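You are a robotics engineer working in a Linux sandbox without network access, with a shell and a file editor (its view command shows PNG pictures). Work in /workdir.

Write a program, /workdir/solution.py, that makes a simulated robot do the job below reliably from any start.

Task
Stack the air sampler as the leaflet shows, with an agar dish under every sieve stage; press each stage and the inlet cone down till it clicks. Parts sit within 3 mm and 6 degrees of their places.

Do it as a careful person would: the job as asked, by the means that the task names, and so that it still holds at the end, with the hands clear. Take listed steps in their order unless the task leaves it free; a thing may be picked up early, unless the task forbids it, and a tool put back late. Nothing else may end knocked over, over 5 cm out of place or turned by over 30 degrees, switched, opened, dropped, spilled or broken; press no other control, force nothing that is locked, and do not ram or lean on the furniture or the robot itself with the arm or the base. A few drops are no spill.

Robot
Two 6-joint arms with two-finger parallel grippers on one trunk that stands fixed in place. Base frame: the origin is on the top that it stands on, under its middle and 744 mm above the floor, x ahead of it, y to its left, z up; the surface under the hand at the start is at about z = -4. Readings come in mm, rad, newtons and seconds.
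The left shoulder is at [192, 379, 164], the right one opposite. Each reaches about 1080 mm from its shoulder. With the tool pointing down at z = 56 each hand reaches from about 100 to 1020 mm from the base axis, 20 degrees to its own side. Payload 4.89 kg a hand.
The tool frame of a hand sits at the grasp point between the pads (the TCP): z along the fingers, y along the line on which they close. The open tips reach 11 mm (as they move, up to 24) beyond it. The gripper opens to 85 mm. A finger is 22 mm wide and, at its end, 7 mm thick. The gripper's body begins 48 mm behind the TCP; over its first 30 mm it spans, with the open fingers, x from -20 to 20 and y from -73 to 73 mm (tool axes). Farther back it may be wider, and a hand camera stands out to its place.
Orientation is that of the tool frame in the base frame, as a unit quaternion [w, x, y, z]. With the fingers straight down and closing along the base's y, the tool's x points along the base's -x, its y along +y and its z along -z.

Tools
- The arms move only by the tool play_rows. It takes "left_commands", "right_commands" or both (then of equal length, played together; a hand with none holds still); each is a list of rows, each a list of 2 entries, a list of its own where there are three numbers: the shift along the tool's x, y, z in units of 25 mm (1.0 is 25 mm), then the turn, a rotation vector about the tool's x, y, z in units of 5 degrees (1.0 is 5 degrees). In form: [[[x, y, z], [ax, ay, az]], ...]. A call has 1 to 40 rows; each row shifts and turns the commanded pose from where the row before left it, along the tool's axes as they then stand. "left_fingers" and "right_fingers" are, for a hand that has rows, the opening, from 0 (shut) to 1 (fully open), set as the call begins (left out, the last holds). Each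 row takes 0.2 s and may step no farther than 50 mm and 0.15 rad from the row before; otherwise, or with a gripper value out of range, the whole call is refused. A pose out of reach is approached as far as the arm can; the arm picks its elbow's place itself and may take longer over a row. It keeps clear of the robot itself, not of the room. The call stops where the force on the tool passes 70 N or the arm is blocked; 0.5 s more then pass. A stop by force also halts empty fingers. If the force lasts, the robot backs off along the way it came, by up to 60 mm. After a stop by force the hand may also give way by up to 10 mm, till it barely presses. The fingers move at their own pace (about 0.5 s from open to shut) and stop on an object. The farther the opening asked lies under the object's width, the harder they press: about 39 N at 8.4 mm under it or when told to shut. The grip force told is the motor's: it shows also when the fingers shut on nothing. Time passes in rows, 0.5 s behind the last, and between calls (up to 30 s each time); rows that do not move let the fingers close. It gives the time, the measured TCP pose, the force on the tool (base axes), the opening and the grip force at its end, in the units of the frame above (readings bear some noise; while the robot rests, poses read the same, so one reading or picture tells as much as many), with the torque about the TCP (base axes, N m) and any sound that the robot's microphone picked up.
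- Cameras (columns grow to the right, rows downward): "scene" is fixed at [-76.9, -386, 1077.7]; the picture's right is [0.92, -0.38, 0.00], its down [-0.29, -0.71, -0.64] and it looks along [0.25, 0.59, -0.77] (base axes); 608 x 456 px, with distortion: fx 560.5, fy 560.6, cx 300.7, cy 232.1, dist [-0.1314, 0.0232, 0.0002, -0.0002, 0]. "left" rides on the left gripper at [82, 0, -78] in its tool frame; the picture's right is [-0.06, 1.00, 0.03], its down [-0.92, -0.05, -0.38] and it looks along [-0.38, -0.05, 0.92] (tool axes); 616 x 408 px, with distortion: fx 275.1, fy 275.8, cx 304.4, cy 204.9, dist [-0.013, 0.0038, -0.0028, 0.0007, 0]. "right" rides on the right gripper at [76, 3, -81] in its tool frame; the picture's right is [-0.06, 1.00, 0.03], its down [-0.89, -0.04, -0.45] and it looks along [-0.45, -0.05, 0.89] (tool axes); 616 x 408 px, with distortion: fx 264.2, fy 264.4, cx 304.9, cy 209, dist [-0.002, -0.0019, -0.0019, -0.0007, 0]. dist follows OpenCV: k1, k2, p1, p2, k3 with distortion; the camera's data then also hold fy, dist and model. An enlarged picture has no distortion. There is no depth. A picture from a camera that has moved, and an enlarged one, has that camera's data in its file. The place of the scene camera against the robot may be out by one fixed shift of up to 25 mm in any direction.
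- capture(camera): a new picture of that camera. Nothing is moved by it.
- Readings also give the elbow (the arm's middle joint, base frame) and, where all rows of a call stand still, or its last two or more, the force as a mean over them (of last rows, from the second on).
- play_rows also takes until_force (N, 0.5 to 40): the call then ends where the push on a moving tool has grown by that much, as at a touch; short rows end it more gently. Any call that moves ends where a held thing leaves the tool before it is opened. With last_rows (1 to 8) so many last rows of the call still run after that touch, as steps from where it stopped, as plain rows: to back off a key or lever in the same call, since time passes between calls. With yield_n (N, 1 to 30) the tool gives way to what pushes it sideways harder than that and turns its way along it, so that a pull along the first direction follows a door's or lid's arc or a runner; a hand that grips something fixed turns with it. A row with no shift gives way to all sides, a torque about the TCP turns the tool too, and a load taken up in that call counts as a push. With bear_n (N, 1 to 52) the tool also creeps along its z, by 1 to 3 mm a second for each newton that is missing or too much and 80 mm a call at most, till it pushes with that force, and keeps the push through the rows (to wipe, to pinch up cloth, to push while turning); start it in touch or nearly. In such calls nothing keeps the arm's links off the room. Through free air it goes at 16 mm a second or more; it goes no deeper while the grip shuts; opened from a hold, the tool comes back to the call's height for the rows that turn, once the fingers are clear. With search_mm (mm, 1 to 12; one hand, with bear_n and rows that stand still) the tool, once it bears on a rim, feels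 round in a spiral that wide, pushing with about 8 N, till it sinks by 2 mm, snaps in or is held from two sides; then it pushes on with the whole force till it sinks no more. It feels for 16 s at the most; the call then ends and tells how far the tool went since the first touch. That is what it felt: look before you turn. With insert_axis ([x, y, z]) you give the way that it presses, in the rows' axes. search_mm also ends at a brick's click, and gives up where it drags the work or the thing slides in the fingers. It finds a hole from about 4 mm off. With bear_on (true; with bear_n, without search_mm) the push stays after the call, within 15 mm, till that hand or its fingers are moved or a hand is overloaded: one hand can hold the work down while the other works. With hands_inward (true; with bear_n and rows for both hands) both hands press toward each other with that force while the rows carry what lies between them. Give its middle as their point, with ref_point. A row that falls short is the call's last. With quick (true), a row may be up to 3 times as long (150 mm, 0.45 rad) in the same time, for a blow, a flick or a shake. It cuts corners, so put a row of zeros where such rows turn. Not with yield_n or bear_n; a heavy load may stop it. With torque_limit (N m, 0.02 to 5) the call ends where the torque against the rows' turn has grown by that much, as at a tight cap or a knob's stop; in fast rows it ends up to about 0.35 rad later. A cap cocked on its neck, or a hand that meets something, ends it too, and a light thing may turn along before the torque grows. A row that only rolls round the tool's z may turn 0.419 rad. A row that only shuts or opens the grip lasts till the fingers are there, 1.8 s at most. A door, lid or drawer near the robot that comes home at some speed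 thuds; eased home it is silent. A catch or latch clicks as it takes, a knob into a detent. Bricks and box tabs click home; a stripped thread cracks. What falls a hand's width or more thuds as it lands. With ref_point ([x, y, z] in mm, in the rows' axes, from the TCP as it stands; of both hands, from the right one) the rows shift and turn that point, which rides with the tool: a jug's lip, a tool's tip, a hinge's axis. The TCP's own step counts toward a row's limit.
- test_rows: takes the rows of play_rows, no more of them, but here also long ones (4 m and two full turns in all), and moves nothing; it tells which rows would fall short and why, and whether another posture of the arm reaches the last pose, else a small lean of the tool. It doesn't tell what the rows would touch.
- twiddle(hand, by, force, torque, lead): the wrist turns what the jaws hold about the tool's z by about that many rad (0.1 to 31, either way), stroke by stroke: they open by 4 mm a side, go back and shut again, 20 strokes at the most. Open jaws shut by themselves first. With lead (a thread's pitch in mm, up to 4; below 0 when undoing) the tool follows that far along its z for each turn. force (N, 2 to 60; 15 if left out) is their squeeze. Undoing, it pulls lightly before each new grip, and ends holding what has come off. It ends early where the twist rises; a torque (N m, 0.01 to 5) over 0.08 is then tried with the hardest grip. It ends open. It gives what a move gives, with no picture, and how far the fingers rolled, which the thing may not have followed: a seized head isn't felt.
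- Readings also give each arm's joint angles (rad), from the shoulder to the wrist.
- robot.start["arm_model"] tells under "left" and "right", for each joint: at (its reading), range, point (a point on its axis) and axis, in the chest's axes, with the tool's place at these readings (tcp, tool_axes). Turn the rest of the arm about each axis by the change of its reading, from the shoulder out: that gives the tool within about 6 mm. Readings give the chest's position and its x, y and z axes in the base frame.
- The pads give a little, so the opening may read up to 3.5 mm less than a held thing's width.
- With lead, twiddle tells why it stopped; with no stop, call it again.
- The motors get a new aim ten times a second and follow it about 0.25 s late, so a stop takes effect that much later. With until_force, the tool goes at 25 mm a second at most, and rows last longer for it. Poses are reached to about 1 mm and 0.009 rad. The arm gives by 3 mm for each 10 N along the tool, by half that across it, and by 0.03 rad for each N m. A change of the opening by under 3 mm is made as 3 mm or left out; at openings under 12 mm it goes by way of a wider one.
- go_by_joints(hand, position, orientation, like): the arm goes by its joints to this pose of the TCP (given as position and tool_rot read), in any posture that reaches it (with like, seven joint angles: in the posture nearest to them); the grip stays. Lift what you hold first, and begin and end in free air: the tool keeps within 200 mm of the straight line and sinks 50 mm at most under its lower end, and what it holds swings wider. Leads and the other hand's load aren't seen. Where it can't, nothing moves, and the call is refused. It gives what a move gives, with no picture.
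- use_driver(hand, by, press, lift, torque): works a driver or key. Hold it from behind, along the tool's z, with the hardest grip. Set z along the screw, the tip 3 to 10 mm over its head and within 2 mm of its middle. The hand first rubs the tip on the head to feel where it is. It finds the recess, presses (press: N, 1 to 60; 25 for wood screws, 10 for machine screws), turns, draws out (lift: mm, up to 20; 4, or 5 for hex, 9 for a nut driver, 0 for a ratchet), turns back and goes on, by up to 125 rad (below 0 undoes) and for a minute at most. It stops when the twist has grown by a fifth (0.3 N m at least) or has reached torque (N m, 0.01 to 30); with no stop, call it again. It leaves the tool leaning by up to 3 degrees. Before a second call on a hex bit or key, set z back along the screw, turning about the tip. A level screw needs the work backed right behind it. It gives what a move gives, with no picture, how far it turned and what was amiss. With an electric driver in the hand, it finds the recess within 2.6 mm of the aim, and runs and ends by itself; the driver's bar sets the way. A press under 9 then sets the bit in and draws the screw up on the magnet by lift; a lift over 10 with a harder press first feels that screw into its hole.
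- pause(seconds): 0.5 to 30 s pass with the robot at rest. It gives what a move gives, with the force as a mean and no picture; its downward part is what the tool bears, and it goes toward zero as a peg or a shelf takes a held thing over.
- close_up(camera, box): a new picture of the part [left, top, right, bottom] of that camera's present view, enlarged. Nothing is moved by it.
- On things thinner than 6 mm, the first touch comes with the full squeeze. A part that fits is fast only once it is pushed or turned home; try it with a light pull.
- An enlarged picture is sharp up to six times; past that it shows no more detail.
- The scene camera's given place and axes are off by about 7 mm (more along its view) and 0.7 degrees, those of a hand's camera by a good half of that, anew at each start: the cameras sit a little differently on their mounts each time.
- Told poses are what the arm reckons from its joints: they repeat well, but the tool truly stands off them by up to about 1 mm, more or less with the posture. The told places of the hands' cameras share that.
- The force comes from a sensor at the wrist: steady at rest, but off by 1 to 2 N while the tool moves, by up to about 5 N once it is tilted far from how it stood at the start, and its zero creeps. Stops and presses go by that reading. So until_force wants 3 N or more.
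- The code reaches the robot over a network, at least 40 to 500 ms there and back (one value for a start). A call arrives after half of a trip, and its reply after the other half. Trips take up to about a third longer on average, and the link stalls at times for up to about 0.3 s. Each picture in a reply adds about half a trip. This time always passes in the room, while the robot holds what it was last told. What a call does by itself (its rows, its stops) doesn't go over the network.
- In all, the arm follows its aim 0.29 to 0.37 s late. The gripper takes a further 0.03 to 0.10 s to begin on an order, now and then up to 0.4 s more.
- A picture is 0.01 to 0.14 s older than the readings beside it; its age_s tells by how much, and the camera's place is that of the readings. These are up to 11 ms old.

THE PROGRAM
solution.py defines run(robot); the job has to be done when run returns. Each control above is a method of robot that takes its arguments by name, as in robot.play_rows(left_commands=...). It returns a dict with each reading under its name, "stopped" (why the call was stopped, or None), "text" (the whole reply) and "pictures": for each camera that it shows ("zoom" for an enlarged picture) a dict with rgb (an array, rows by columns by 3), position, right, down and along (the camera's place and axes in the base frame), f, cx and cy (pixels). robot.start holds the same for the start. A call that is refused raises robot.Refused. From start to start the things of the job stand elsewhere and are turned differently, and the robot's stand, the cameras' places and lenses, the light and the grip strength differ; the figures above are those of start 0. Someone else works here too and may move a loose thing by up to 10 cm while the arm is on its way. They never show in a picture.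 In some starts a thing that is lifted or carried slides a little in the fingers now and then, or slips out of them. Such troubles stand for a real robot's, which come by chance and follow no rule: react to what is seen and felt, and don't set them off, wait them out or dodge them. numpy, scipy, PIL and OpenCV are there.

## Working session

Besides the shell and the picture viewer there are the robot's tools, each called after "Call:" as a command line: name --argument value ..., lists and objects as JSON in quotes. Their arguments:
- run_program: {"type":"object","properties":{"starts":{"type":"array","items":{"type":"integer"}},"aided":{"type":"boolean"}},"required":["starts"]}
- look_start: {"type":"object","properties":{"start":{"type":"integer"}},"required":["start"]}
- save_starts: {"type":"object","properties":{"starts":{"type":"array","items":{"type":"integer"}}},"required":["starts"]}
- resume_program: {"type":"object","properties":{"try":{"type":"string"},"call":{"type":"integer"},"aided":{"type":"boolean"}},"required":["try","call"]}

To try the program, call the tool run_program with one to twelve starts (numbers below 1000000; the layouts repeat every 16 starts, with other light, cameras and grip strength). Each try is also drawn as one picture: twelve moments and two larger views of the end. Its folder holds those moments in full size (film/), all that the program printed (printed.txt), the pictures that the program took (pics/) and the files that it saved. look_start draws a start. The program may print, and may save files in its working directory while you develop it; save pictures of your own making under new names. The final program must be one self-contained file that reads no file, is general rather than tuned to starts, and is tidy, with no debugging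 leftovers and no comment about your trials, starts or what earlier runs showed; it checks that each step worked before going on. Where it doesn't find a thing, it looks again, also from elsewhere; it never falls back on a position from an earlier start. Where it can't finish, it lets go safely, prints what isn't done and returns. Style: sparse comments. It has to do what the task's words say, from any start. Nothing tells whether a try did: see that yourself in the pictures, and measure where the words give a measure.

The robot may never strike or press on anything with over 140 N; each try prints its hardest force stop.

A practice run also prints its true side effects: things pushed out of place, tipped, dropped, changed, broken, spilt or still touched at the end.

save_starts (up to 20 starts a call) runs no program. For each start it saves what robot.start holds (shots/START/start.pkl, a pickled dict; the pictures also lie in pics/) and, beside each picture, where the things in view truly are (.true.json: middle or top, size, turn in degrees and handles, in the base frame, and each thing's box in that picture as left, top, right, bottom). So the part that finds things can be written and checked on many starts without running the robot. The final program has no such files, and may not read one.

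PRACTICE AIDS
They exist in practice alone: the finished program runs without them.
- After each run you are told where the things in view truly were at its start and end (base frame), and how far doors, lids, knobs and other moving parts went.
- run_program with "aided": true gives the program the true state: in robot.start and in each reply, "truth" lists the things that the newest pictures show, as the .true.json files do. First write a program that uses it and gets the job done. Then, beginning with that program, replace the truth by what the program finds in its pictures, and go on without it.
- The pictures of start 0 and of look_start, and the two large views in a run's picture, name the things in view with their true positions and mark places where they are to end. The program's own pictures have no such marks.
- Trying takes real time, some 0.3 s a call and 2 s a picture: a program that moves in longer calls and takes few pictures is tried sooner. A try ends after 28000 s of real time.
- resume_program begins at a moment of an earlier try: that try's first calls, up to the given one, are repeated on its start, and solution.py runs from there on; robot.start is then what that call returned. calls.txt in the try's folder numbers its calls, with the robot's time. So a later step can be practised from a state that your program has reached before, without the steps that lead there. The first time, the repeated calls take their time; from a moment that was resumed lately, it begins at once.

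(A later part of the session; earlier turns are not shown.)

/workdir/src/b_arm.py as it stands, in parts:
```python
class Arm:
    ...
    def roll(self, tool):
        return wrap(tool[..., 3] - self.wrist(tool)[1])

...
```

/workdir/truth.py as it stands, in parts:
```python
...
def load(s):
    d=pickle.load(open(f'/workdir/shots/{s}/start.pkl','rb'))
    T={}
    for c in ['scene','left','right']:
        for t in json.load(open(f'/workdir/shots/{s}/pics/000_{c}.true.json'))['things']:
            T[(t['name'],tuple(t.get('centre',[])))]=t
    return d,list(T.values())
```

```bash
cd /workdir && cat src/c_see.py
```

```text
@dataclass(frozen=True)
class Kind:
    """Nominal shape of a round thing. Its plainest circle has the radius `edge` and the height `face`."""
    name: str
    radius: float
    height: float
    face: float
    edge: float
    rim: float


DISH = Kind("dish", 19.5, 12.5, 8.0, 18.0, 19.0)
STAGE = Kind("stage", 29.0, 24.5, 24.5, 25.1, 23.0)
CONE = Kind("cone", 29.0, 55.0, 55.0, 10.4, 11.4)
PUMP = Kind("pump", 100.0, 62.0, 57.5, 4.95, 23.0)
PITCH, RECESS = 20.0, 4.5
GRIP_HEIGHT, PLAY = 5.0, 15.0
# Hues of the stages in the leaflet's order, from the finest sieve (6) up to the coarsest (1).
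HUES = {"purple": 275, "blue": 220, "green": 145, "yellow": 48, "orange": 24, "red": 3}


@dataclass(eq=False)
class Thing:
    kind: Kind
    foot: np.ndarray
    score: float = 0.0
    slant: float = 0.0
    hue: float = 0.0
    name: str = ""


def level_grid(centre, half, step, yaw=0.0):
    ticks = np.arange(-half, half + step / 2, step)
    return centre + ticks[None, :, None] * heading(yaw) + ticks[:, None, None] * heading(yaw + np.pi / 2)


def polar_grid(centre, radii, count):
    return centre + np.asarray(radii)[:, None, None] * heading(np.arange(count) * 2 * np.pi / count)


def roundness(colours, inside, radii, faint):
    """For each pixel, how fully edges follow a circle round it, at the best of these radii in pixels."""
    slope = cv2.Scharr(colours, -1, 1, 0) / 32 + 1j * cv2.Scharr(colours, -1, 0, 1) / 32
    lines = inside * (slope ** 2).sum(-1) / ((abs(slope) ** 2).sum(-1) + faint ** 2)
    ticks = np.arange(-int(max(radii)) - 2, int(max(radii)) + 3)
    offset = ticks + 1j * ticks[:, None]
    best = np.zeros(inside.shape)
    for radius in radii:
        ring = np.maximum(0, 1 - abs(abs(offset) - radius))
        ring = ring / ring.sum() * np.exp(2j * np.angle(offset))
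        best = np.maximum(best, cv2.filter2D(lines.real, -1, ring.real) + cv2.filter2D(lines.imag, -1, ring.imag))
    return best


def appraise(view, kind, centre):
    """How well (0 to 1) the colours round a centre suit a kind, and the hue of a stage's band."""
    colours = view.sample(polar_grid(centre, np.arange(34), 24))[0] + 10
    light = np.log(colours.mean(-1))
    tint = np.log(colours) - light[..., None]
    hue = 0.0
    if kind is DISH:
        red = tint[..., 0] - tint[..., 1]
        merit = np.median(red[4:15].mean(0) - red[22:26].min(0)) / 0.25
    elif kind is STAGE:
        band = colours[23:31] / np.median(colours[:15], (0, 1))
        vivid = np.ptp(band, axis=-1)
        mix = unit((band * vivid[..., None] ** 3).sum((0, 1)))
        hue = cv2.cvtColor(mix.astype(np.float32)[None, None], cv2.COLOR_RGB2HSV)[0, 0, 0]
        merit = min(np.median(vivid.max(0)) / 0.08, 2 - norm(tint[:15]).mean() / 0.25)
    else:
        edge = round(kind.edge)
        hole = np.percentile(light[edge + 1:edge + 9].max(0) - light[:edge - 2].mean(0), 10)
        merit = min(hole / 0.5, 2 - norm(tint[12:] - np.median(tint[12:], (0, 1))).mean() / 0.05)
    return np.clip(merit, 0, 1), hue


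def spot(view, kind, level, step=1.5):
    """Things of a kind that seem to stand at this level."""
    grid = level_grid(np.r_[view.place[:2], level + kind.face], 1.15 * (view.place[2] - level - kind.face), step)
    flat, sizes = view.sample(grid), np.linspace(0.87, 1.08, 5) / step
    rounds = roundness(*flat, sizes * kind.edge, 4.0)
    if kind is PUMP:
        rounds *= np.minimum(1, 2 * roundness(*flat, sizes * (kind.rim - 1.5), 4.0))
    things = []
    for peak in zip(*np.nonzero((rounds == ndimage.maximum_filter(rounds, 15)) & (rounds > 0.5))):
        window = tuple(slice(max(0, i - 2), i + 3) for i in peak)
        weights = np.maximum(0, rounds[window] - 0.8 * rounds[peak])
        centre = np.tensordot(weights, grid[window]) / weights.sum()
        merit, hue = appraise(view, kind, centre)
        slant = np.arccos(unit(view.place - centre)[2])
        things.append(Thing(kind, centre - kind.face * UP, rounds[peak] * merit, slant, hue, kind.name))
    return [thing for thing in things if thing.score > 0.5]


def spot_twice(pair, kind, level):
    """Things that both views of a pair show at about this level."""
    first, second = (spot(view, kind, level) for view in pair)
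    return [replace(a, score=(a.score + b.score) / 2 - 0.01 * parallax)
            for a in first for b in second if (parallax := norm(a.foot - b.foot)) < 5]


def distinct(things):
    """The best sighting at each place, best first."""
    kept = []
    for thing in sorted(things, key=lambda thing: 0.2 * (thing.slant > 0.5) - thing.score):
        if all(norm((thing.foot - other.foot)[:2]) > 28 for other in kept):
            kept.append(thing)
    return kept


def relief(pair, step=1.5):
    """Points of all that stands up from the table, from the parallax between two views."""
    first, second = pair
    baseline = second.place - first.place
    grid = level_grid(first.place * [1, 1, 0], 620, step, np.arctan2(baseline[1], baseline[0]))
    (a, inside_a), (b, inside_b) = first.sample(grid), second.sample(grid)
    matcher = cv2.StereoSGBM_create(-8, 96, 7, 600, 2400, 1, 31, 15, 150, 1)
    shift = matcher.compute(a.astype(np.uint8), b.astype(np.uint8)) / 16
    texture = ndimage.uniform_filter(abs(cv2.Scharr(a.mean(-1), -1, 1, 0)) / 32, 3)
    row, column = np.nonzero((shift > 3) & (texture > 3) & ndimage.binary_erosion(inside_a & inside_b, iterations=5))
    share = shift[row, column, None] / (shift[row, column, None] + norm(baseline) / step)
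    points = grid[row, column] * (1 - share) + first.place * share
    points = points[~(first.hidden(points) | second.hidden(points))]
    cells, counts = np.unique(np.round(points, -1), axis=0, return_counts=True)
    cells = cells[counts >= 6]
    return cells[cKDTree(cells).query_ball_point(cells, 25, return_length=True) >= 4]


def centre_rings(view, guess, inner, outer):
    """The point near the guess round which the edges between two radii are most concentric."""
    def blur(shift, step):
        rings = view.sample(polar_grid(guess + [*shift, 0], np.arange(inner, outer, step / 2), 120))[0]
        change = rings[2:] - rings[:-2]
        return -((change / np.sqrt(norm(change) + 3)[..., None]).mean(1) ** 2).sum()

    shift = np.zeros(2)
    for step in (1.2, 0.4):
        options = {"initial_simplex": shift + step / 2 * np.eye(3, 2), "xatol": 0.01, "fatol": 1}
        shift = minimize(blur, shift, (step,), "Nelder-Mead", options=options).x
    return guess + [*shift, 0]


def roundest(view, kind, guess, slack, step=0.5):
    """Rough centre of the kind's edge circle near the guess."""
    grid = level_grid(guess, 1.2 * kind.edge + slack, step)
    colours, inside = view.sample(grid)
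    radii = np.arange(0.86, 1.12, 0.02) * kind.edge / step
    rounds = roundness(cv2.GaussianBlur(colours, (0, 0), 0.7), inside, radii, 3.0) * (norm(grid - guess) < slack)
    if rounds.max() < 0.5:
        raise Retry(f"the {kind.name} is not where it was")
    return grid[np.unravel_index(rounds.argmax(), rounds.shape)]


def trace(view, kind, guess, slack):
    """Exact centre and relative size of the edge circle of a thing that is seen from above."""
    centre = centre_rings(view, roundest(view, kind, guess, slack), 0.7 * kind.edge, 1.25 * kind.edge)
    if appraise(view, kind, centre)[0] < 0.2:
        raise Retry(f"something else is where the {kind.name} was")
    sizes = np.arange(0.8, 1.15, 0.001)
    profile = view.sample(polar_grid(centre, sizes * kind.edge, 120))[0].mean(1)
    if kind is DISH:
        signal = profile[:, 1] - profile[:, 0]
    elif kind is STAGE:
        signal = norm(np.cross(profile, unit(profile[0])))
    else:
        signal = profile.sum(1)
    return centre, sizes[ndimage.gaussian_filter1d(signal, 12, order=1).argmax()]
```

```bash
cd /workdir && sed -n 1,420p src/d_job.py
```

```text
class Bench:
    """What is known of the bench, and how to look and move about in it."""

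    def __init__(self, robot):
        readings = dict(robot.start)
        self.arms = [Arm(robot, side, readings) for side in ("left", "right")]
        self.scenery = np.empty((0, 3))
        self.loose, self.stack = [], []
        self.scale = 1.0

    def nearest_arms(self, point):
        return sorted(self.arms, key=lambda arm: arm.distance(point))

    def obstacles(self, without=None):
        points = [self.scenery, [-1000 * UP]]
        for thing in self.loose + self.stack:
            if thing is not without and all(thing is not arm.load for arm in self.arms):
                kind = thing.kind
                shoulder = PITCH if kind is CONE else kind.height - RECESS
                rings = [(r, shoulder) for r in np.arange(kind.radius, 15, -14)] + [(kind.rim, kind.height)]
                points += [polar_grid(thing.foot + self.scale * z * UP, [self.scale * r], 36)[0] for r, z in rings]
        return cKDTree(np.concatenate(points))

    @staticmethod
    def gaps(arm, path, obstacles, opening=None):
        centres, radii = arm.spheres(np.array(path), opening or arm.width)
        over_trays = np.where(radii > 20, centres[..., 2] - 12, np.inf)
        return np.minimum(obstacles.query(centres, distance_upper_bound=120)[0], over_trays) - radii

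    def route(self, arm, goal):
        """Stops of the lowest clear way to a pose, or None."""
        obstacles = self.obstacles()
        margin = np.minimum(15, self.gaps(arm, [arm.tool, goal], obstacles).min(0) - 4)
        heights = np.arange(min(arm.tool[2], goal[2]) + 20, HIGH + 60, 50)
        for stops in [[goal]] + [arm.detour(goal, z, radius) for z in heights for radius in (0, 340)]:
            if np.all(self.gaps(arm, arm.path(stops, 10, 0.1), obstacles) >= margin) and arm.reaches(stops):
                return stops
        return None

    def go(self, arm, goal):
        stops = self.route(arm, goal)
        if not stops:
            raise Retry("there is no clear way")
        arm.move(*stops)

    def try_go(self, arm, goal):
        stops = self.gaps(arm, [goal], self.obstacles()).min() > 10 and self.route(arm, goal)
        if stops:
            arm.move(*stops)
        return bool(stops)

    def make_room(self, arm):
        other = next(other for other in self.arms if other is not arm)
        for swing in (1.0, 0.5, 0.0) if self.stack else (0.0,):
            if norm((other.tool - other.rest(swing))[:3]) < 20 or self.try_go(other, other.rest(swing)):
                return

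    def overlook(self, point, turn):
        """Two views, side by side, from high above a point; None if no arm gets there."""
        for arm in self.nearest_arms(point):
            self.make_room(arm)
            bearing = arm.bearing(point)
            post = arm.base + np.clip(arm.distance(point), 290, 650) * heading(bearing)
            for yaw in (bearing + arm.inward * turn, bearing, bearing - arm.inward * turn):
                middle = arm.camera_over(at_height(pose(post, yaw, 0.15), HIGH))
                aside = np.r_[28 * heading(yaw + np.pi / 2), 0, 0]
                pair = [self.wide_view(arm) for tool in (middle - aside, middle + aside) if self.try_go(arm, tool)]
                if len(pair) == 2:
                    return pair
        return None

    def wide_view(self, arm):
        view = arm.capture()
        for each in self.arms:
            centres, radii = each.spheres(each.tool[None], each.width)
            view.robot_spheres += zip(centres[0], radii)
        return view

    def map_scenery(self, pair):
        points = relief(pair)
        self.scenery = np.r_[self.scenery, points[np.minimum(*(arm.distance(points) for arm in self.arms)) > 120]]

    def search(self, wanted, first, then=(), levels=(0.0,), plausible=lambda thing: True):
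        """Look at the first places, then at others, till the wanted number of each kind is seen from above."""
        around = [arm.base + reach * heading(arm.inward * swing) for arm in self.nearest_arms(first[0])
                  for reach, swing in ((420, 0.8), (420, -0.7), (600, 0))]
        places, seen, best = [*first, *then, *around], [], []
        for look in range(len(places) + 8):
            aslant = [thing for thing in best if thing.slant > 0.5 and look >= len(first)]
            doubtful = [thing for thing in aslant if norm(thing.foot - aslant[0].foot) < 300]
            if look >= len(first) and not doubtful and (len(best) == sum(wanted.values()) or not places):
                break
            point = np.mean([thing.foot for thing in doubtful], 0) if doubtful else places.pop(0)
            pair = self.overlook(point, 0.0 if look < len(first) else (-1.2, 0.5)[look % 2])
            if pair is None:
                continue
            if not self.stack:
                self.map_scenery(pair)
            fresh = [thing for kind in wanted for level in levels for thing in spot_twice(pair, kind, level)
                     if thing.score > 0.72 and plausible(thing)]
            for thing in fresh:
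                if any(norm(thing.foot - old.foot) < 30 for old in doubtful):
                    thing.slant = min(thing.slant, 0.5)
            seen = distinct([thing for thing in seen if thing not in doubtful] + fresh)
            best = [thing for kind, count in wanted.items() for thing in [t for t in seen if t.kind is kind][:count]]
        return best

    def bare_place(self, part, arm):
        """A free, flat place between a part and the pump, well within the arm's reach."""
        middle = (part.foot + self.stack[0].foot) / 2
        middle[2] = self.stack[0].foot[2]
        pair = self.overlook(middle, 0.0)
        if pair:
            grid = level_grid(middle, 180, 2.0)
            colours, inside = pair[0].sample(grid)
            rough = ndimage.gaussian_gradient_magnitude(np.log(colours[..., 0] + 10), 1) > 0.025
            room = 2.0 * ndimage.distance_transform_edt(np.pad(inside & ~rough & ~pair[0].hidden(grid), 1))[1:-1, 1:-1]
            apart = cKDTree(self.obstacles(part).data[:, :2]).query(grid[..., :2])[0]
            spare = np.minimum(room - 4, apart - 22) - part.kind.radius
            cost = norm(grid - middle) - 12 * np.minimum(spare, 12)
            cost[(spare < 0) | (arm.distance(grid) < 285) | (arm.distance(grid) > 800)] = np.inf
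            if np.isfinite(cost.min()):
                return grid[np.unravel_index(cost.argmin(), cost.shape)]
        raise Retry("there is no free place")

    def grasp_pose(self, kind, foot, yaw, tilt):
        tool = pose(foot + max(GRIP_HEIGHT, 2.5 + 7 * abs(np.sin(tilt))) * UP, yaw, tilt)
        return tool - np.r_[axes(tool) @ [-8 * np.sin(tilt), 0, tip_reach(2 * self.scale * kind.radius)], 0, 0]

    def approach(self, arm, part, foot, tilts=(0.0,)):
        """Poses to look at, hover over and grip a part standing at `foot`; None if the arm has none."""
        obstacles, options = self.obstacles(part), []
        for tilt in tilts:
            for yaw in np.arange(24) * np.pi / 12:
                grasp = self.grasp_pose(part.kind, foot, yaw, tilt)
                hover = raised(grasp, part.kind.height + 25)
                stops = [arm.camera_over(hover), hover, grasp]
                sweep = np.concatenate([np.linspace(a, b, 6) for a, b in zip(stops, stops[1:])])
                gaps = self.gaps(arm, sweep, obstacles, 2 * self.scale * part.kind.radius + PLAY).min(0)
                roll = abs(arm.roll(sweep)).max()
                if roll < 2.8 and gaps.min() > -3:
                    options.append((norm(np.maximum(0, 20 - gaps)) + 3 * roll + 20 * abs(tilt), stops))
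        for _, (look, hover, grasp) in sorted(options, key=lambda option: option[0]):
            nearer = grasp - np.r_[5 * heading(arm.bearing(grasp)) + 5 * UP, 0, 0]
            if arm.reaches([*arm.detour(look, 250, 340), hover, nearer]):
                return look, hover, grasp
        return None

    def measure(self, arm, thing, slack=14.0):
        """Where the foot of a thing under the camera is; its apparent size tells the height."""
        kind, face = thing.kind, self.scale * thing.kind.face * UP
        view = arm.zoom(thing.foot + face, 32 + slack)
        centre, size = trace(view, kind, thing.foot + face, slack)
        return view.place + (centre - view.place) * self.scale / size - face, view

    def calibrate(self, arm, thing):
        """Learn how the hand's camera sits from views of one thing; return the thing's relative size."""
        self.make_room(arm)
        guess, sights = thing.foot + self.scale * thing.kind.face * UP, []
        aside = 55 if thing.kind is PUMP else 0
        for turn, height, shift in ((0, 170, -aside), (0, 170, aside), (-2.2, 120, 0), (-1.1, 70, 0),
                                    (0, 70, 0), (1.1, 70, 0), (2.0, 120, 0)):
            yaw = arm.bearing(guess) + arm.inward * turn
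            tool = arm.camera_over(pose(guess + height * UP + shift * heading(yaw + np.pi / 2), yaw))
            if self.try_go(arm, tool):
                view = arm.zoom(guess, 50)
                centre, size = trace(view, thing.kind, guess, 22)
                sights.append((view, (centre - view.place) @ view.axes / size))
        if len(sights) < 4:
            raise Retry("too few views to calibrate the camera")

        def misses(p):
            arm.correction[:] = p[:6]
            across = [np.cross(p[6:] - view.place, unit(view.axes @ ray)) for view, ray in sights]
            return np.r_[np.ravel(across) / 0.2, p[:3] / 3, p[3:6] / 0.007, (p[8] - guess[2]) / 10]

        fit = least_squares(misses, np.r_[np.zeros(6), guess], x_scale="jac").x
        if abs(misses(fit)).max() > 10:
            arm.correction[:] = 0
            raise Retry("the calibration views disagree")
        arm.calibrated = True
        size = np.median([norm(fit[6:] - view.place) / norm(ray) for view, ray in sights])
        thing.foot = fit[6:] - size * thing.kind.face * UP
        return size


class Job(Bench):
    def __init__(self, robot):
        super().__init__(robot)
        self.steps = [step for colour in HUES for step in ((DISH, "dish"), (STAGE, colour))] + [(CONE, "cone")]
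        self.builder = None
        self.rim_height = None
        self.last_grasp = None
        self.unsure = False
        self.stack_lost = False

    @property
    def to_do(self):
        return self.steps[max(0, len(self.stack) - 1):]

    def run(self):
        self.persist(self.prepare, 3)
        while self.to_do:
            self.persist(self.add_next, 10)

    def persist(self, step, attempts):
        for _ in range(attempts):
            try:
                for arm in self.arms:
                    self.let_go(arm)
                return step()
            except Retry as trouble:
                print(f"Trouble: {trouble}.")
                self.unsure = True
        raise GiveUp("a step keeps failing")

    def prepare(self):
        self.loose, self.stack, self.unsure = [], [], False
        self.survey()
        self.gauge()

    def survey(self):
        for arm in self.arms:
            arm.move(at_height(arm.tool, HIGH))
        for arm in sorted(self.arms, key=lambda arm: -arm.inward * arm.bearing(arm.tool)):
            arm.move(arm.rest(0.0))
        wanted = Counter([PUMP] + [kind for kind, _ in self.steps])
        found = self.search(wanted, [arm.base + [290, 0, 0] for arm in self.arms])
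        if not found or found[0].kind is not PUMP:
            raise Retry("the pump is not to be seen")
        pump, parts = found[0], found[1:]
        pair = self.overlook(pump.foot, -1.5)
        if pair:
            self.map_scenery(pair)
        for thing in found:
            self.scenery = self.scenery[norm((self.scenery - thing.foot)[:, :2]) > thing.kind.radius + 18]
        self.stack = [pump]
        self.note(parts)
        self.builder = min(self.arms, key=lambda arm: arm.distance(pump.foot))

    def note(self, parts):
        stages = [part for part in parts if part.kind is STAGE]
        colours = [name for kind, name in self.to_do if kind is STAGE]
        apart = wrap(np.radians(np.subtract.outer([stage.hue for stage in stages], [HUES[name] for name in colours])))
        for i, j in zip(*linear_sum_assignment(apart ** 2)):
            stages[i].name = colours[j]
        self.loose = parts

    def gauge(self):
        """Calibrate the builder's camera on the pump, and feel the height of the base's rim."""
        arm, pump = self.builder, self.stack[0]
        self.scale = self.calibrate(arm, pump)
        seen = pump.foot + self.scale * PUMP.height * UP
        yaw = self.stack_poses(Thing(DISH, seen))[2][3]
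        on_rim = self.rim_pose(pump, yaw)
        arm.fingers(self.rim_opening(pump))
        self.go(arm, raised(on_rim, 25))
        self.rim_height = self.feel_rim(on_rim)
        arm.move(raised(on_rim, 30))
        arm.correction[:3] -= arm.lens.told_axes[2] * (self.rim_height - seen[2])
        pump.foot[2] += self.rim_height - seen[2]

    def find_parts(self, kind):
        """Find the loose parts of a kind anew: on the table, on the pump or on the stack."""
        pump = self.stack[0]
        spans = {0.0: (60, np.inf), pump.foot[2] + 0.8 * PUMP.height: (30, PUMP.radius), self.rim_height: (0, 35)}

        def plausible(thing):
            near, far = spans[min(spans, key=lambda level: abs(level - thing.foot[2]))]
            return near <= norm((thing.foot - pump.foot)[:2]) < far

        count = sum(each is kind for each, _ in self.to_do)
        known = [part.foot for part in self.loose if part.kind is kind] or [pump.foot]
        found = self.search({kind: count}, [np.median(known, 0)], [pump.foot], spans, plausible)
        self.note([part for part in self.loose if part.kind is not kind] + found)
        self.unsure = False

    def find_stack(self):
        top = self.stack[-1]
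        found = self.search({top.kind: 1}, [top.foot], [], [top.foot[2]], lambda t: norm(t.foot - top.foot) < 130)
        if not found:
            if top.kind is DISH:
                self.stack.pop()
            raise Retry("the top of the stack is not to be seen")
        self.shift_stack(found[0].foot)
        self.stack_lost = False

    def let_go(self, arm):
        """Put back what the hand still holds, and lift the hand clear."""
        if arm.load and arm.read("grasp_force") > 6 and arm.width > 8:
            self.set_down(arm, self.last_grasp)
        arm.load = None
        if self.unsure and arm.tool[2] < HIGH - 60:
            arm.move(raised(arm.tool, 45), stride=15)

    def shift_stack(self, axis):
        for thing in self.stack:
            thing.foot = np.r_[axis[:2], thing.foot[2]]

    def stack_poses(self, part):
        poses = self.approach(self.builder, part, self.stack[-1].foot + self.scale * self.stack[-1].kind.height * UP)
        if poses is None:
            raise Retry("the stack is out of reach")
        return poses

    def on_stack(self, part):
        return norm((part.foot - self.stack[-1].foot)[:2]) < 35

    def add_next(self):
        arm, (kind, name) = self.builder, self.to_do[0]
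        if self.stack_lost:
            self.find_stack()
        if self.unsure:
            self.find_parts(kind)
        choice = sorted((part for part in self.loose if part.name == name),
                        key=lambda part: (not self.on_stack(part), abs(arm.distance(part.foot) - 400)))
        if not choice:
            raise Retry(f"no {name} is to be seen")
        self.make_room(arm)
        part = choice[0]
        if not (self.on_stack(part) and self.finish(part)):
            part, poses = self.choose(choice)
            self.put_on(part, self.pick(arm, part, poses))
            if not self.finish(part):
                raise Retry(f"the {kind.name} is not home")
        self.loose.remove(part)
        self.stack.append(part)

    def choose(self, parts):
        for part in parts:
            poses = self.approach(self.builder, part, part.foot)
            if poses:
                return part, poses
        return parts[0], self.bring_within_reach(parts[0])

    def bring_within_reach(self, part):
        """Move a part that only a leaning hand or the other arm can take to where the builder can."""
        place = self.bare_place(part, self.builder)
        for arm in self.nearest_arms(part.foot):
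            self.make_room(arm)
            for tilts in ((0.0,), (0.3, -0.3), (0.55, -0.5), (0.8,)):
                poses = self.approach(arm, part, part.foot, tilts)
                there = poses and self.approach(arm, part, place, [poses[2][4]])
                if there:
                    if not arm.calibrated:
                        self.calibrate(arm, min(self.loose, key=lambda thing: abs(arm.distance(thing.foot) - 400)))
                    self.pick(arm, part, poses)
                    self.set_down(arm, there[2])
                    part.foot = place
                    self.make_room(self.builder)
                    poses = self.approach(self.builder, part, place)
                    if poses:
                        return poses
        raise Retry(f"the {part.name} is out of reach")

    def pick(self, arm, part, poses):
        """Take a part and lift it; return where its foot is in the tool's frame."""
        look, (yaw, tilt) = poses[0], poses[0][3:]
        kind, width = part.kind, 2 * self.scale * part.kind.radius
        arm.fingers(width + PLAY)
        self.go(arm, look)
        part.foot, _ = self.measure(arm, part)
        grasp = self.grasp_pose(kind, part.foot, yaw, tilt)
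        arm.move(at_height(grasp, look[2]), raised(grasp, kind.height), stride=20)
        face = part.foot + self.scale * kind.face * UP
        roundest(arm.zoom(face, 40), kind, face, 6)
        if tilt or self.on_stack(part):
            if arm.feel(grasp):
                raise Retry("something is in the fingers' way")
        else:
            tips = self.feel_floor(arm, part, grasp)
            arm.move(at_height(grasp, max(part.foot[2] + GRIP_HEIGHT, tips + 0.5) + tip_reach(width)))
        arm.fingers(width - (5 if kind is DISH else 9))
        (position, turn), grasp = arm.frame(), arm.tool
        if not arm.grips(width):
            arm.fingers(width + PLAY)
            raise Retry(f"the fingers missed the {kind.name}")
        if not self.on_stack(part):
            self.last_grasp = grasp
        elif arm.feel(raised(grasp, 8)):
            arm.fingers(width + PLAY)
            self.shift_stack(part.foot)
            raise Retry(f"the {kind.name} does not come off the stack")
        arm.load = part
        arm.move(raised(grasp, 35), stride=12)
        return turn.T @ (part.foot - position) * [1, 0, 1]

    def feel_floor(self, arm, part, grasp):
        """Lower the open fingers round a part to learn the height of its foot; return where the tips stopped."""
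        touched = arm.feel(at_height(grasp, part.foot[2] + tip_reach(arm.width) - 6))
        tips = arm.tool[2] - tip_reach(arm.width)
        if tips > part.foot[2] + 0.55 * min(part.kind.height, STAGE.height):
            raise Retry("something is in the fingers' way")
        if touched and tips < part.foot[2] + 3:
            part.foot[2] = tips
        return tips

    def set_down(self, arm, grasp):
        width = 2 * self.scale * arm.load.kind.radius
        self.go(arm, raised(grasp, 35))
        arm.feel(raised(grasp, -4))
        arm.fingers(width + PLAY)
        height, arm.load = arm.load.kind.height, None
        arm.move(raised(arm.tool, height + 25), stride=15)

    def find_seat(self, part):
        """Go to the stack, and see where the foot of the next part belongs."""
        top = self.stack[-1]
        self.go(self.builder, self.stack_poses(part)[0])
        self.stack_lost = True
        foot, view = self.measure(self.builder, top)
        self.stack_lost = False
        self.shift_stack(self.rim_round(view, foot) if top.kind is DISH else foot)
        return np.r_[top.foot[:2], self.rim_height - self.scale * RECESS]

    def rim_round(self, view, dish):
        return centre_rings(view, np.r_[dish[:2], self.rim_height], 22.5 * self.scale, 30.5 * self.scale)
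```

```bash
cd /workdir && sed -n 420,520p src/d_job.py; cat src/z_dev.py; cat mk.sh ed.py lg.sh vp.py off.py; ls runs; ls
```

```text
    def put_on(self, part, hold):
        """Lower the held part into its seat; it is in when it has sunk to the seat's depth."""
        arm, width = self.builder, 2 * self.scale * part.kind.radius
        foot = self.find_seat(part)
        goal = pose(foot, arm.tool[3])
        goal[:3] -= axes(goal) @ hold
        leeway = 1.2 if part.kind is DISH else 2.5

        def lower(x, y):
            aim = goal + np.r_[axes(goal) @ [x, y, 0], 0, 0]
            arm.settle(raised(aim, 12))
            touched = arm.feel(raised(aim, -4))
            if not arm.grips(width):
                raise Retry(f"the {part.kind.name} slipped from the fingers")
            return touched

        arm.move(at_height(goal, arm.tool[2]), stride=20)
        for attempt, shift in enumerate(((0, 0), (0, 0), (2, 0), (-2, 0), (4, 0), (-4, 0))):
            if attempt == 1 and lower(0, 4):
                # The part may have slid in the fingers: its height on the rim tells by how much.
                goal[2] = arm.tool[2] - self.scale * RECESS
                arm.move(raised(arm.tool, 6))
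            if not lower(*shift):
                break
            if arm.tool[2] > goal[2] + leeway:
                arm.play([STILL] * 7, bear_n=4, yield_n=1)
            if arm.tool[2] < goal[2] + leeway:
                part.foot = foot
                arm.fingers(width + PLAY)
                arm.load = None
                return arm.move(raised(arm.tool, part.kind.height + 12), stride=12)
            arm.move(raised(arm.tool, 8))
        arm.move(raised(goal, 35), stride=12)
        raise Retry(f"the {part.kind.name} does not go into its seat")

    def finish(self, part):
        """Look at a part on top of the stack, press it unless it is a dish, and tell whether it is home."""
        arm, seat = self.builder, self.rim_height - self.scale * RECESS
        self.go(arm, self.stack_poses(part)[0])
        part.foot, view = self.measure(arm, part)
        if norm((part.foot - self.stack[-1].foot)[:2]) > 8 or abs(part.foot[2] - seat) > 8:
            return False
        if part.kind is DISH:
            return norm((part.foot - self.rim_round(view, part.foot))[:2]) < 1.7
        part.foot[2] = seat
        return self.press(part)

    def rim_pose(self, thing, yaw):
        """The pose in which both fingertips rest on the thing's top rim."""
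        return pose(thing.foot + (self.scale * thing.kind.height + tip_reach(self.rim_opening(thing))) * UP, yaw)

    def rim_opening(self, thing):
        return 2 * self.scale * thing.kind.rim - 7

    def feel_rim(self, on_rim):
        arm = self.builder
        arm.settle(raised(on_rim, 10))
        if not arm.feel(raised(on_rim, -6)):
            raise Retry("the rim is not felt")
        return arm.tool[2] - tip_reach(arm.width)

    def press(self, part):
        arm = self.builder
        on_rim = self.rim_pose(part, arm.tool[3])
        home = part.foot[2] + self.scale * part.kind.height
        arm.fingers(self.rim_opening(part))
        arm.move(at_height(on_rim, arm.tool[2]))
        height, clicked = self.feel_rim(on_rim), False
        if height < home + 3.5:
            for force in (25, 38, 52):
                clicked = "snap" in str(arm.play([STILL] * 6, bear_n=force).get("heard"))
                if clicked:
                    break
            height = self.feel_rim(on_rim)
        arm.move(raised(on_rim, 30), stride=15)
        if height > home + (1.2 if clicked else 0.5):
            return False
        self.rim_height = height
        part.foot[2] += height - home
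        return True

    def withdraw(self):
        for arm in self.arms:
            try:
                self.let_go(arm)
                self.try_go(arm, at_height(arm.tool, HIGH))
            except Retry as trouble:
                print(f"The {arm.side} hand could not withdraw: {trouble}.")


def run(robot):
    job = Job(robot)
    try:
        job.run()
        print("The sampler is stacked.")
    except (GiveUp, robot.Refused) as reason:
        print(f"Stopped, as {reason}. Not stacked: {', '.join(name for _, name in job.to_do)}.")
    job.withdraw()

import pickle,sys,time,inspect
np.set_printoptions(precision=2,suppress=True,linewidth=200,legacy='1.25')
LOG=open('dev.txt','w',buffering=1); PICS=[]
def log(*a): print(*a,file=LOG)
def who(): return '<'.join(f.function for f in inspect.stack(0)[2:7] if f.function not in('w','persist','run','_run','add_next','<module>'))
def hook(o,n,after):
    f=getattr(o,n) if o else globals()[n]
    def w(*a,**k):
        try: r=f(*a,**k)
        except Retry as e: log('!!',n,e); raise
        after(r,*a,**k); return r
    setattr(o,n,w) if o else globals().__setitem__(n,w)
hook(Arm,'play',lambda r,a,rows,opening=None,**k: log(f"  {r['time']:.0f}",a.side[0],who(),len(rows),k or'',a.tool,'F',a.read('wrist_force'),'w',a.width,a.read('grasp_force'),(r['stopped']or'')[:90].replace('the force on the tool changed by as much as was asked','touch'),r.get('heard','')))
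for n in('capture','zoom'): hook(Arm,n,lambda v,*a: PICS.append((who(),v)))
hook(None,'trace',lambda r,v,k,g,s: log('TRACE',len(PICS)-1,k.name,g,r[0],round(r[1],3),np.round(appraise(v,k,r[0]),2)))
hook(None,'spot_twice',lambda r,p,k,l: log(' spot',len(PICS)-2,k.name,[(int(t.foot[0]),int(t.foot[1]),round(float(t.score),2)) for t in r]))
hook(Bench,'search',lambda r,*a: log('SEARCH',[(t.name,int(t.foot[0]),int(t.foot[1]),round(float(t.score),2),int(t.hue)) for t in r]))
hook(Bench,'measure',lambda r,j,a,t: log('MEAS',t.name,r[0]))
hook(Bench,'bare_place',lambda r,*a: log('BARE',r))
hook(Bench,'approach',lambda r,j,a,p,*x: log('APPR',a.side,p.name,r and r[2]))
hook(Bench,'calibrate',lambda r,j,a,t: log('CAL',a.side,round(r,4),a.correction*[1,1,1,100,100,100],t.foot))
hook(Job,'feel_rim',lambda r,j,o: log('RIM',round(r,2),'over',round(j.builder.tool[2]-o[2],2)))
hook(Job,'rim_round',lambda r,j,v,d: log('ROUND',r,(d-r)[:2]))
hook(Job,'pick',lambda r,j,*a: (log('HOLD',r),setattr(j,'hold',r)))
hook(Job,'feel_floor',lambda r,j,a,p,g: log('FLOOR',p.name,round(r-(g[2]-5-tip_reach(2*j.scale*p.kind.radius)),2)))
def limit(r,a,*x,**k):
    if r['time']>LIMIT: sys.exit('too long')
LIMIT=1000
hook(Arm,'play',limit)
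_run=run
def run(robot):
    t=time.time()
    try: _run(robot)
    finally:
        log('REAL',time.time()-t)
        pickle.dump([(w,{**v.__dict__,'rgb':v.rgb.astype(np.uint8)}) for w,v in PICS],open('pics.pkl','wb'))
def held(r,j,p): j.builder.zoom(j.builder.tool[:3]-15*UP,40)
hook(Job,'find_seat',held)
cd /workdir; cat src/a_base.py src/b_arm.py src/c_see.py src/d_job.py > solution.py
[ "$1" = dev ] && cat src/z_dev.py >> solution.py
python3 -m py_compile solution.py && wc -l solution.py
import re
def sub(f,a,b):
    p=f'/workdir/src/{f}.py';s=open(p).read();assert s.count(a)==1,(s.count(a),a);open(p,'w').write(s.replace(a,b))
def fn(f,name,new):
    p=f'/workdir/src/{f}.py';s=open(p).read()
    m=re.search(rf'^( *)def {name}\(.*\n(?:\1 +.*\n|\n(?=\1 +\S))*',s,re.M);assert m,name
    open(p,'w').write(s[:m.start()]+new.lstrip('\n')+s[m.end()+(0 if new else 1):])
# lg.sh run pattern
grep -E "$2" runs/$1/dev.txt | sed -E "s/\{[^}]*\}//; s/stopped in row//; s/\((left|right) hand\)://; s/; the c.*//; s/ +/ /g" | cut -c1-${3:-150}
import pickle,sys,cv2
from tile import tile
L=pickle.load(open(f'runs/{sys.argv[1]}/pics.pkl','rb'))
ii=[]
for a in sys.argv[4:]:
    ii+=[int(a)] if a.lstrip('-').isdigit() else [i for i,l in enumerate(L) if l[0].startswith(a)]
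ims=[]
for i in ii:
    im=L[i][1]['rgb'][:,:,::-1].copy();cv2.putText(im,f'{i} {L[i][0][:22]}',(2,24),0,.9,(0,255,255),2);ims.append(im)
tile(ims,int(sys.argv[2]),'v/a.png',float(sys.argv[3]))
exec(''.join(open(f'/workdir/src/{f}.py').read() for f in('a_base','b_arm','c_see','d_job')))
import pickle,glob
from tile import tile
np.set_printoptions(precision=2,suppress=True,linewidth=200,legacy='1.25')
def views(run):
    out=[]
    for w,d in pickle.load(open(f'/workdir/runs/{run}/pics.pkl','rb')):
        v=View.__new__(View);v.__dict__.update(d);v.rgb=v.rgb.astype(np.float32);v.who=w;out.append(v)
        if len(out)>170:break
    return out
def plot(P,T=()):
    im=np.zeros((330,700,3),np.uint8)
    for p in P[np.argsort(P[:,2])]:
        c=cv2.applyColorMap(np.uint8([[min(255,p[2]*.7)]]),cv2.COLORMAP_JET)[0,0].tolist()
        cv2.circle(im,(int(380-p[1]/3),int(300-p[0]/3)),1,c,-1)
    return im
def pairs(V):
    W=[]
    for v in V:
        if v.who.startswith('calib'):break
        if v.who.startswith('wide'):W.append(v)
    return [(a,b) for a,b in zip(W,W[1:]) if 50<norm(a.place-b.place)<62]
002_start14
003_start10
003_start5
005_start7
006_start7
007_start7
008_start7
009_start7
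010_start12
010_start15
010_start2
010_start3
010_start6
010_start9
011_start15
012_start0
012_start12
012_start7
012_start9
013_start7
014_start2
014_start7
015_start12
015_start15
015_start2
015_start7
__pycache__
data.py
ed.py
geo.py
lg.sh
lib0.py
mk.sh
off.py
pics
runs
shots
solution.py
src
start0
t_fit.py
t_pair.py
t_spot.py
tile.py
truth.py
v
vp.py
vs.py
```

View /workdir/start0/pics/000_scene.png

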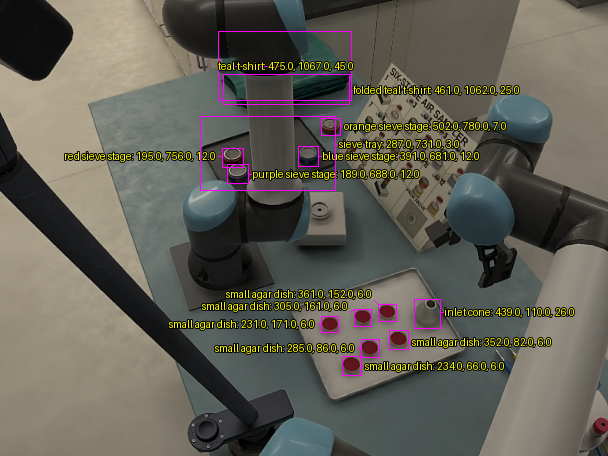

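```bash
cd /workdir && cat data.py truth.py tile.py; ls shots; ls runs/015_start12; python3 - <<'E'
import pickle,glob,numpy as np
from scipy.spatial.transform import Rotation as R
np.set_printoptions(precision=1,suppress=True,linewidth=200)
for s in sorted(glob.glob('shots/*'),key=lambda s:int(s.split('/')[-1])):
    d=pickle.load(open(s+'/start.pkl','rb'))
    out=[s]
    for side in('left','right'):
        p=d['pictures'][side];T=R.from_quat(np.roll(d[side+'_tool_rot'],-1)).as_matrix()
        c=T.T@(np.array(p['position'])-d[side+'_position']);a=T.T@p['along']
        pitch=np.degrees(np.arctan2(-a[0],a[2]));top=np.degrees(np.arctan(p['cy']/p.get('fy',p['f'])))
        out+= [c,round(pitch,1),round(top,1),round(top-pitch,1),p['rgb'].shape[:2]]
    print(*out)
E
```

```text
import pickle,glob,numpy as np
from truth import load
NAMES={'agar dish':'dish','sieve stage':'stage','inlet cone':'cone','sampler pump':'pump'}
def kind(t):
    for k,v in NAMES.items():
        if k in t['name']: return v
def layouts():
    Ls={}
    for s in list(range(32))+[44,47,60,63]:
        for t in load(s)[1]:
            if 'centre' in t: Ls.setdefault(s%16,{})[t['name'],tuple(t['centre'][:2])]=t
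    return {k:list(v.values()) for k,v in Ls.items()}
def pics():
    for f in glob.glob('runs/010*/log.pkl'):
        s=int(f.split('start')[1].split('/')[0])
        for i,l in enumerate(pickle.load(open(f,'rb'))):
            if l[1]!='scene' and l[0]!='start': yield s,f'log{i}',l[2]
    for f in glob.glob('runs/012*/pairs.pkl'):
        s=int(f.split('start')[1].split('/')[0])
        for i,l in enumerate(pickle.load(open(f,'rb'))[0]): yield s,f'pair{i}',l[1][0][0]
    for s in list(range(32))+[44,47,60,63]:
        d,_=load(s)
        for c in('left','right'): yield s,c,d['pictures'][c]
import pickle,json,numpy as np
def load(s):
    d=pickle.load(open(f'/workdir/shots/{s}/start.pkl','rb'))
    T={}
    for c in ['scene','left','right']:
        for t in json.load(open(f'/workdir/shots/{s}/pics/000_{c}.true.json'))['things']:
            T[(t['name'],tuple(t.get('centre',[])))]=t
    return d,list(T.values())
import sys,cv2,numpy as np
def tile(ims,n,out=None,scale=1):
    ims=[cv2.imread(i) if isinstance(i,str) else i for i in ims]
    ims=[cv2.cvtColor(i,cv2.COLOR_GRAY2BGR) if i.ndim==2 else i for i in ims]
    h=max(i.shape[0] for i in ims);w=max(i.shape[1] for i in ims)
    R=(len(ims)+n-1)//n
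    o=np.zeros((R*h,n*w,3),np.uint8)
    for k,i in enumerate(ims): o[k//n*h:k//n*h+i.shape[0],k%n*w:k%n*w+i.shape[1]]=i
    if scale!=1:o=cv2.resize(o,None,fx=scale,fy=scale,interpolation=cv2.INTER_AREA if scale<1 else cv2.INTER_CUBIC)
    if out: cv2.imwrite(out,o)
    return o
if __name__=='__main__':
    tile(sys.argv[4:],int(sys.argv[2]),sys.argv[1],float(sys.argv[3]))
0
1
10
11
12
13
14
15
16
17
18
19
2
20
21
22
23
24
25
26
27
28
29
3
30
31
4
44
47
5
6
60
63
7
8
9
calls.txt
dev.txt
film
film.png
pics
pics.pkl
printed.txt
solution.py
shots/0 [ 81.4   1.1 -77.7] 22.4 36.6 14.2 (408, 616) [ 75.3   2.4 -79.7] 26.7 38.3 11.6 (408, 616)
shots/1 [ 76.1   4.9 -78.8] 21.0 36.5 15.5 (408, 616) [ 82.8  -0.1 -76. ] 29.0 39.1 10.0 (408, 616)
shots/2 [ 79.    4.5 -79.3] 27.4 40.5 13.1 (408, 616) [ 81.    5.5 -81.1] 26.8 34.9 8.1 (408, 616)
shots/3 [ 77.    1.8 -80.5] 28.8 36.2 7.4 (408, 616) [ 74.    4.8 -76.6] 28.4 35.0 6.6 (408, 616)
shots/4 [ 77.8  -4.6 -82.8] 28.8 38.6 9.8 (408, 616) [ 77.9  -1.2 -82.3] 28.0 38.1 10.1 (408, 616)
shots/5 [ 79.9   2.5 -83. ] 27.4 37.1 9.7 (408, 616) [ 75.2  -6.7 -76.5] 28.1 42.3 14.2 (408, 616)
shots/6 [ 77.7   5.2 -83.4] 20.4 40.0 19.5 (408, 616) [ 74.9  -0.6 -77.8] 26.1 35.8 9.8 (408, 616)
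shots/7 [ 84.6   0.1 -81.5] 25.4 36.2 10.7 (408, 616) [ 81.1   1.2 -79.2] 23.8 32.8 9.0 (408, 616)
shots/8 [ 75.5   7.1 -79.6] 22.9 39.5 16.6 (408, 616) [ 84.5   5.3 -79.9] 30.3 40.4 10.0 (408, 616)
shots/9 [ 77.7  -2.  -80.2] 26.1 40.2 14.1 (408, 616) [ 76.6   5.5 -80.9] 21.3 37.7 16.5 (408, 616)
shots/10 [ 84.9   5.4 -82.8] 24.6 39.2 14.6 (408, 616) [ 86.2   0.  -81.9] 30.3 37.1 6.8 (408, 616)
shots/11 [ 83.7  -0.6 -81.7] 29.2 39.6 10.4 (408, 616) [ 78.3   1.7 -79.7] 28.3 38.8 10.4 (408, 616)
shots/12 [ 72.6  -1.5 -77.5] 29.9 37.9 8.0 (408, 616) [ 78.   -2.9 -76.5] 28.6 33.4 4.8 (408, 616)
shots/13 [ 84.1  -3.9 -83.8] 29.9 38.0 8.1 (408, 616) [ 75.   -6.4 -75.9] 28.5 36.2 7.8 (408, 616)
shots/14 [ 78.5   3.7 -78.7] 28.3 41.2 12.9 (408, 616) [ 82.1  -1.8 -79.3] 28.9 38.9 9.9 (408, 616)
shots/15 [ 75.    3.9 -81. ] 30.3 38.2 7.9 (408, 616) [ 85.2   4.  -83. ] 26.0 39.5 13.5 (408, 616)
shots/16 [ 79.5   3.3 -83.9] 28.9 39.0 10.1 (408, 616) [ 76.    2.2 -80.2] 28.5 34.1 5.5 (408, 616)
shots/17 [ 78.4  -2.8 -81. ] 23.0 38.3 15.3 (408, 616) [ 82.    4.6 -81.3] 21.6 38.1 16.6 (408, 616)
shots/18 [ 78.5   2.5 -79.8] 21.8 34.9 13.1 (408, 616) [ 84.3   1.3 -77.9] 20.6 34.2 13.6 (408, 616)
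shots/19 [ 82.4   4.5 -80.3] 21.3 37.5 16.3 (408, 616) [ 75.2   4.  -77.1] 26.9 38.2 11.3 (408, 616)
shots/20 [ 80.5  -2.2 -83. ] 23.4 35.8 12.3 (408, 616) [ 75.4   3.8 -79.2] 25.6 36.1 10.5 (408, 616)
shots/21 [ 77.9   0.8 -78.5] 22.3 35.8 13.5 (408, 616) [ 79.5   3.  -76.4] 22.3 37.3 15.1 (408, 616)
shots/22 [ 78.   -1.1 -82.4] 23.2 36.2 13.0 (408, 616) [ 75.7   4.7 -78.6] 23.2 40.3 17.1 (408, 616)
shots/23 [ 79.7   7.1 -82.7] 22.6 37.2 14.7 (408, 616) [ 85.2   3.5 -82.9] 22.9 40.2 17.3 (408, 616)
shots/24 [ 75.3   1.  -77.7] 29.3 40.1 10.8 (408, 616) [ 82.7  -1.8 -78.8] 29.3 38.1 8.8 (408, 616)
shots/25 [ 83.3   0.1 -83.5] 30.2 35.0 4.8 (408, 616) [ 74.8  -0.6 -76. ] 30.5 38.0 7.5 (408, 616)
shots/26 [ 81.   -1.2 -78.9] 22.3 38.0 15.7 (408, 616) [ 83.9  -0.7 -80.1] 24.0 36.3 12.3 (408, 616)
shots/27 [ 82.9   6.  -80.7] 24.0 35.0 11.0 (408, 616) [ 81.7  -2.1 -81.8] 24.3 33.8 9.4 (408, 616)
shots/28 [ 78.8   5.6 -83. ] 23.8 40.9 17.1 (408, 616) [ 78.9  -5.3 -80.2] 21.9 40.4 18.4 (408, 616)
shots/29 [ 79.4   7.  -80.1] 23.8 40.4 16.6 (408, 616) [ 79.9  -5.1 -82. ] 28.5 35.7 7.2 (408, 616)
shots/30 [ 79.    3.3 -81.5] 29.1 33.7 4.6 (408, 616) [ 78.8   2.6 -83. ] 29.5 38.0 8.6 (408, 616)
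shots/31 [ 78.2  -1.7 -80.4] 25.0 36.9 11.9 (408, 616) [ 82.5  -0.3 -79.6] 27.3 37.8 10.6 (408, 616)
shots/44 [ 78.8  -0.1 -78.9] 27.8 35.1 7.2 (408, 616) [ 73.3   0.1 -75.4] 27.8 36.5 8.7 (408, 616)
shots/47 [ 78.7  -2.9 -78. ] 21.0 39.1 18.0 (408, 616) [ 78.7   3.5 -81. ] 29.7 36.0 6.3 (408, 616)
shots/60 [ 82.3   2.3 -82.1] 28.5 40.7 12.2 (408, 616) [ 75.1  -2.2 -75.9] 27.8 37.7 9.9 (408, 616)
shots/63 [ 82.9   6.6 -77.7] 21.9 40.9 19.0 (408, 616) [ 83.8   4.6 -78.5] 21.0 42.3 21.3 (408, 616)
```

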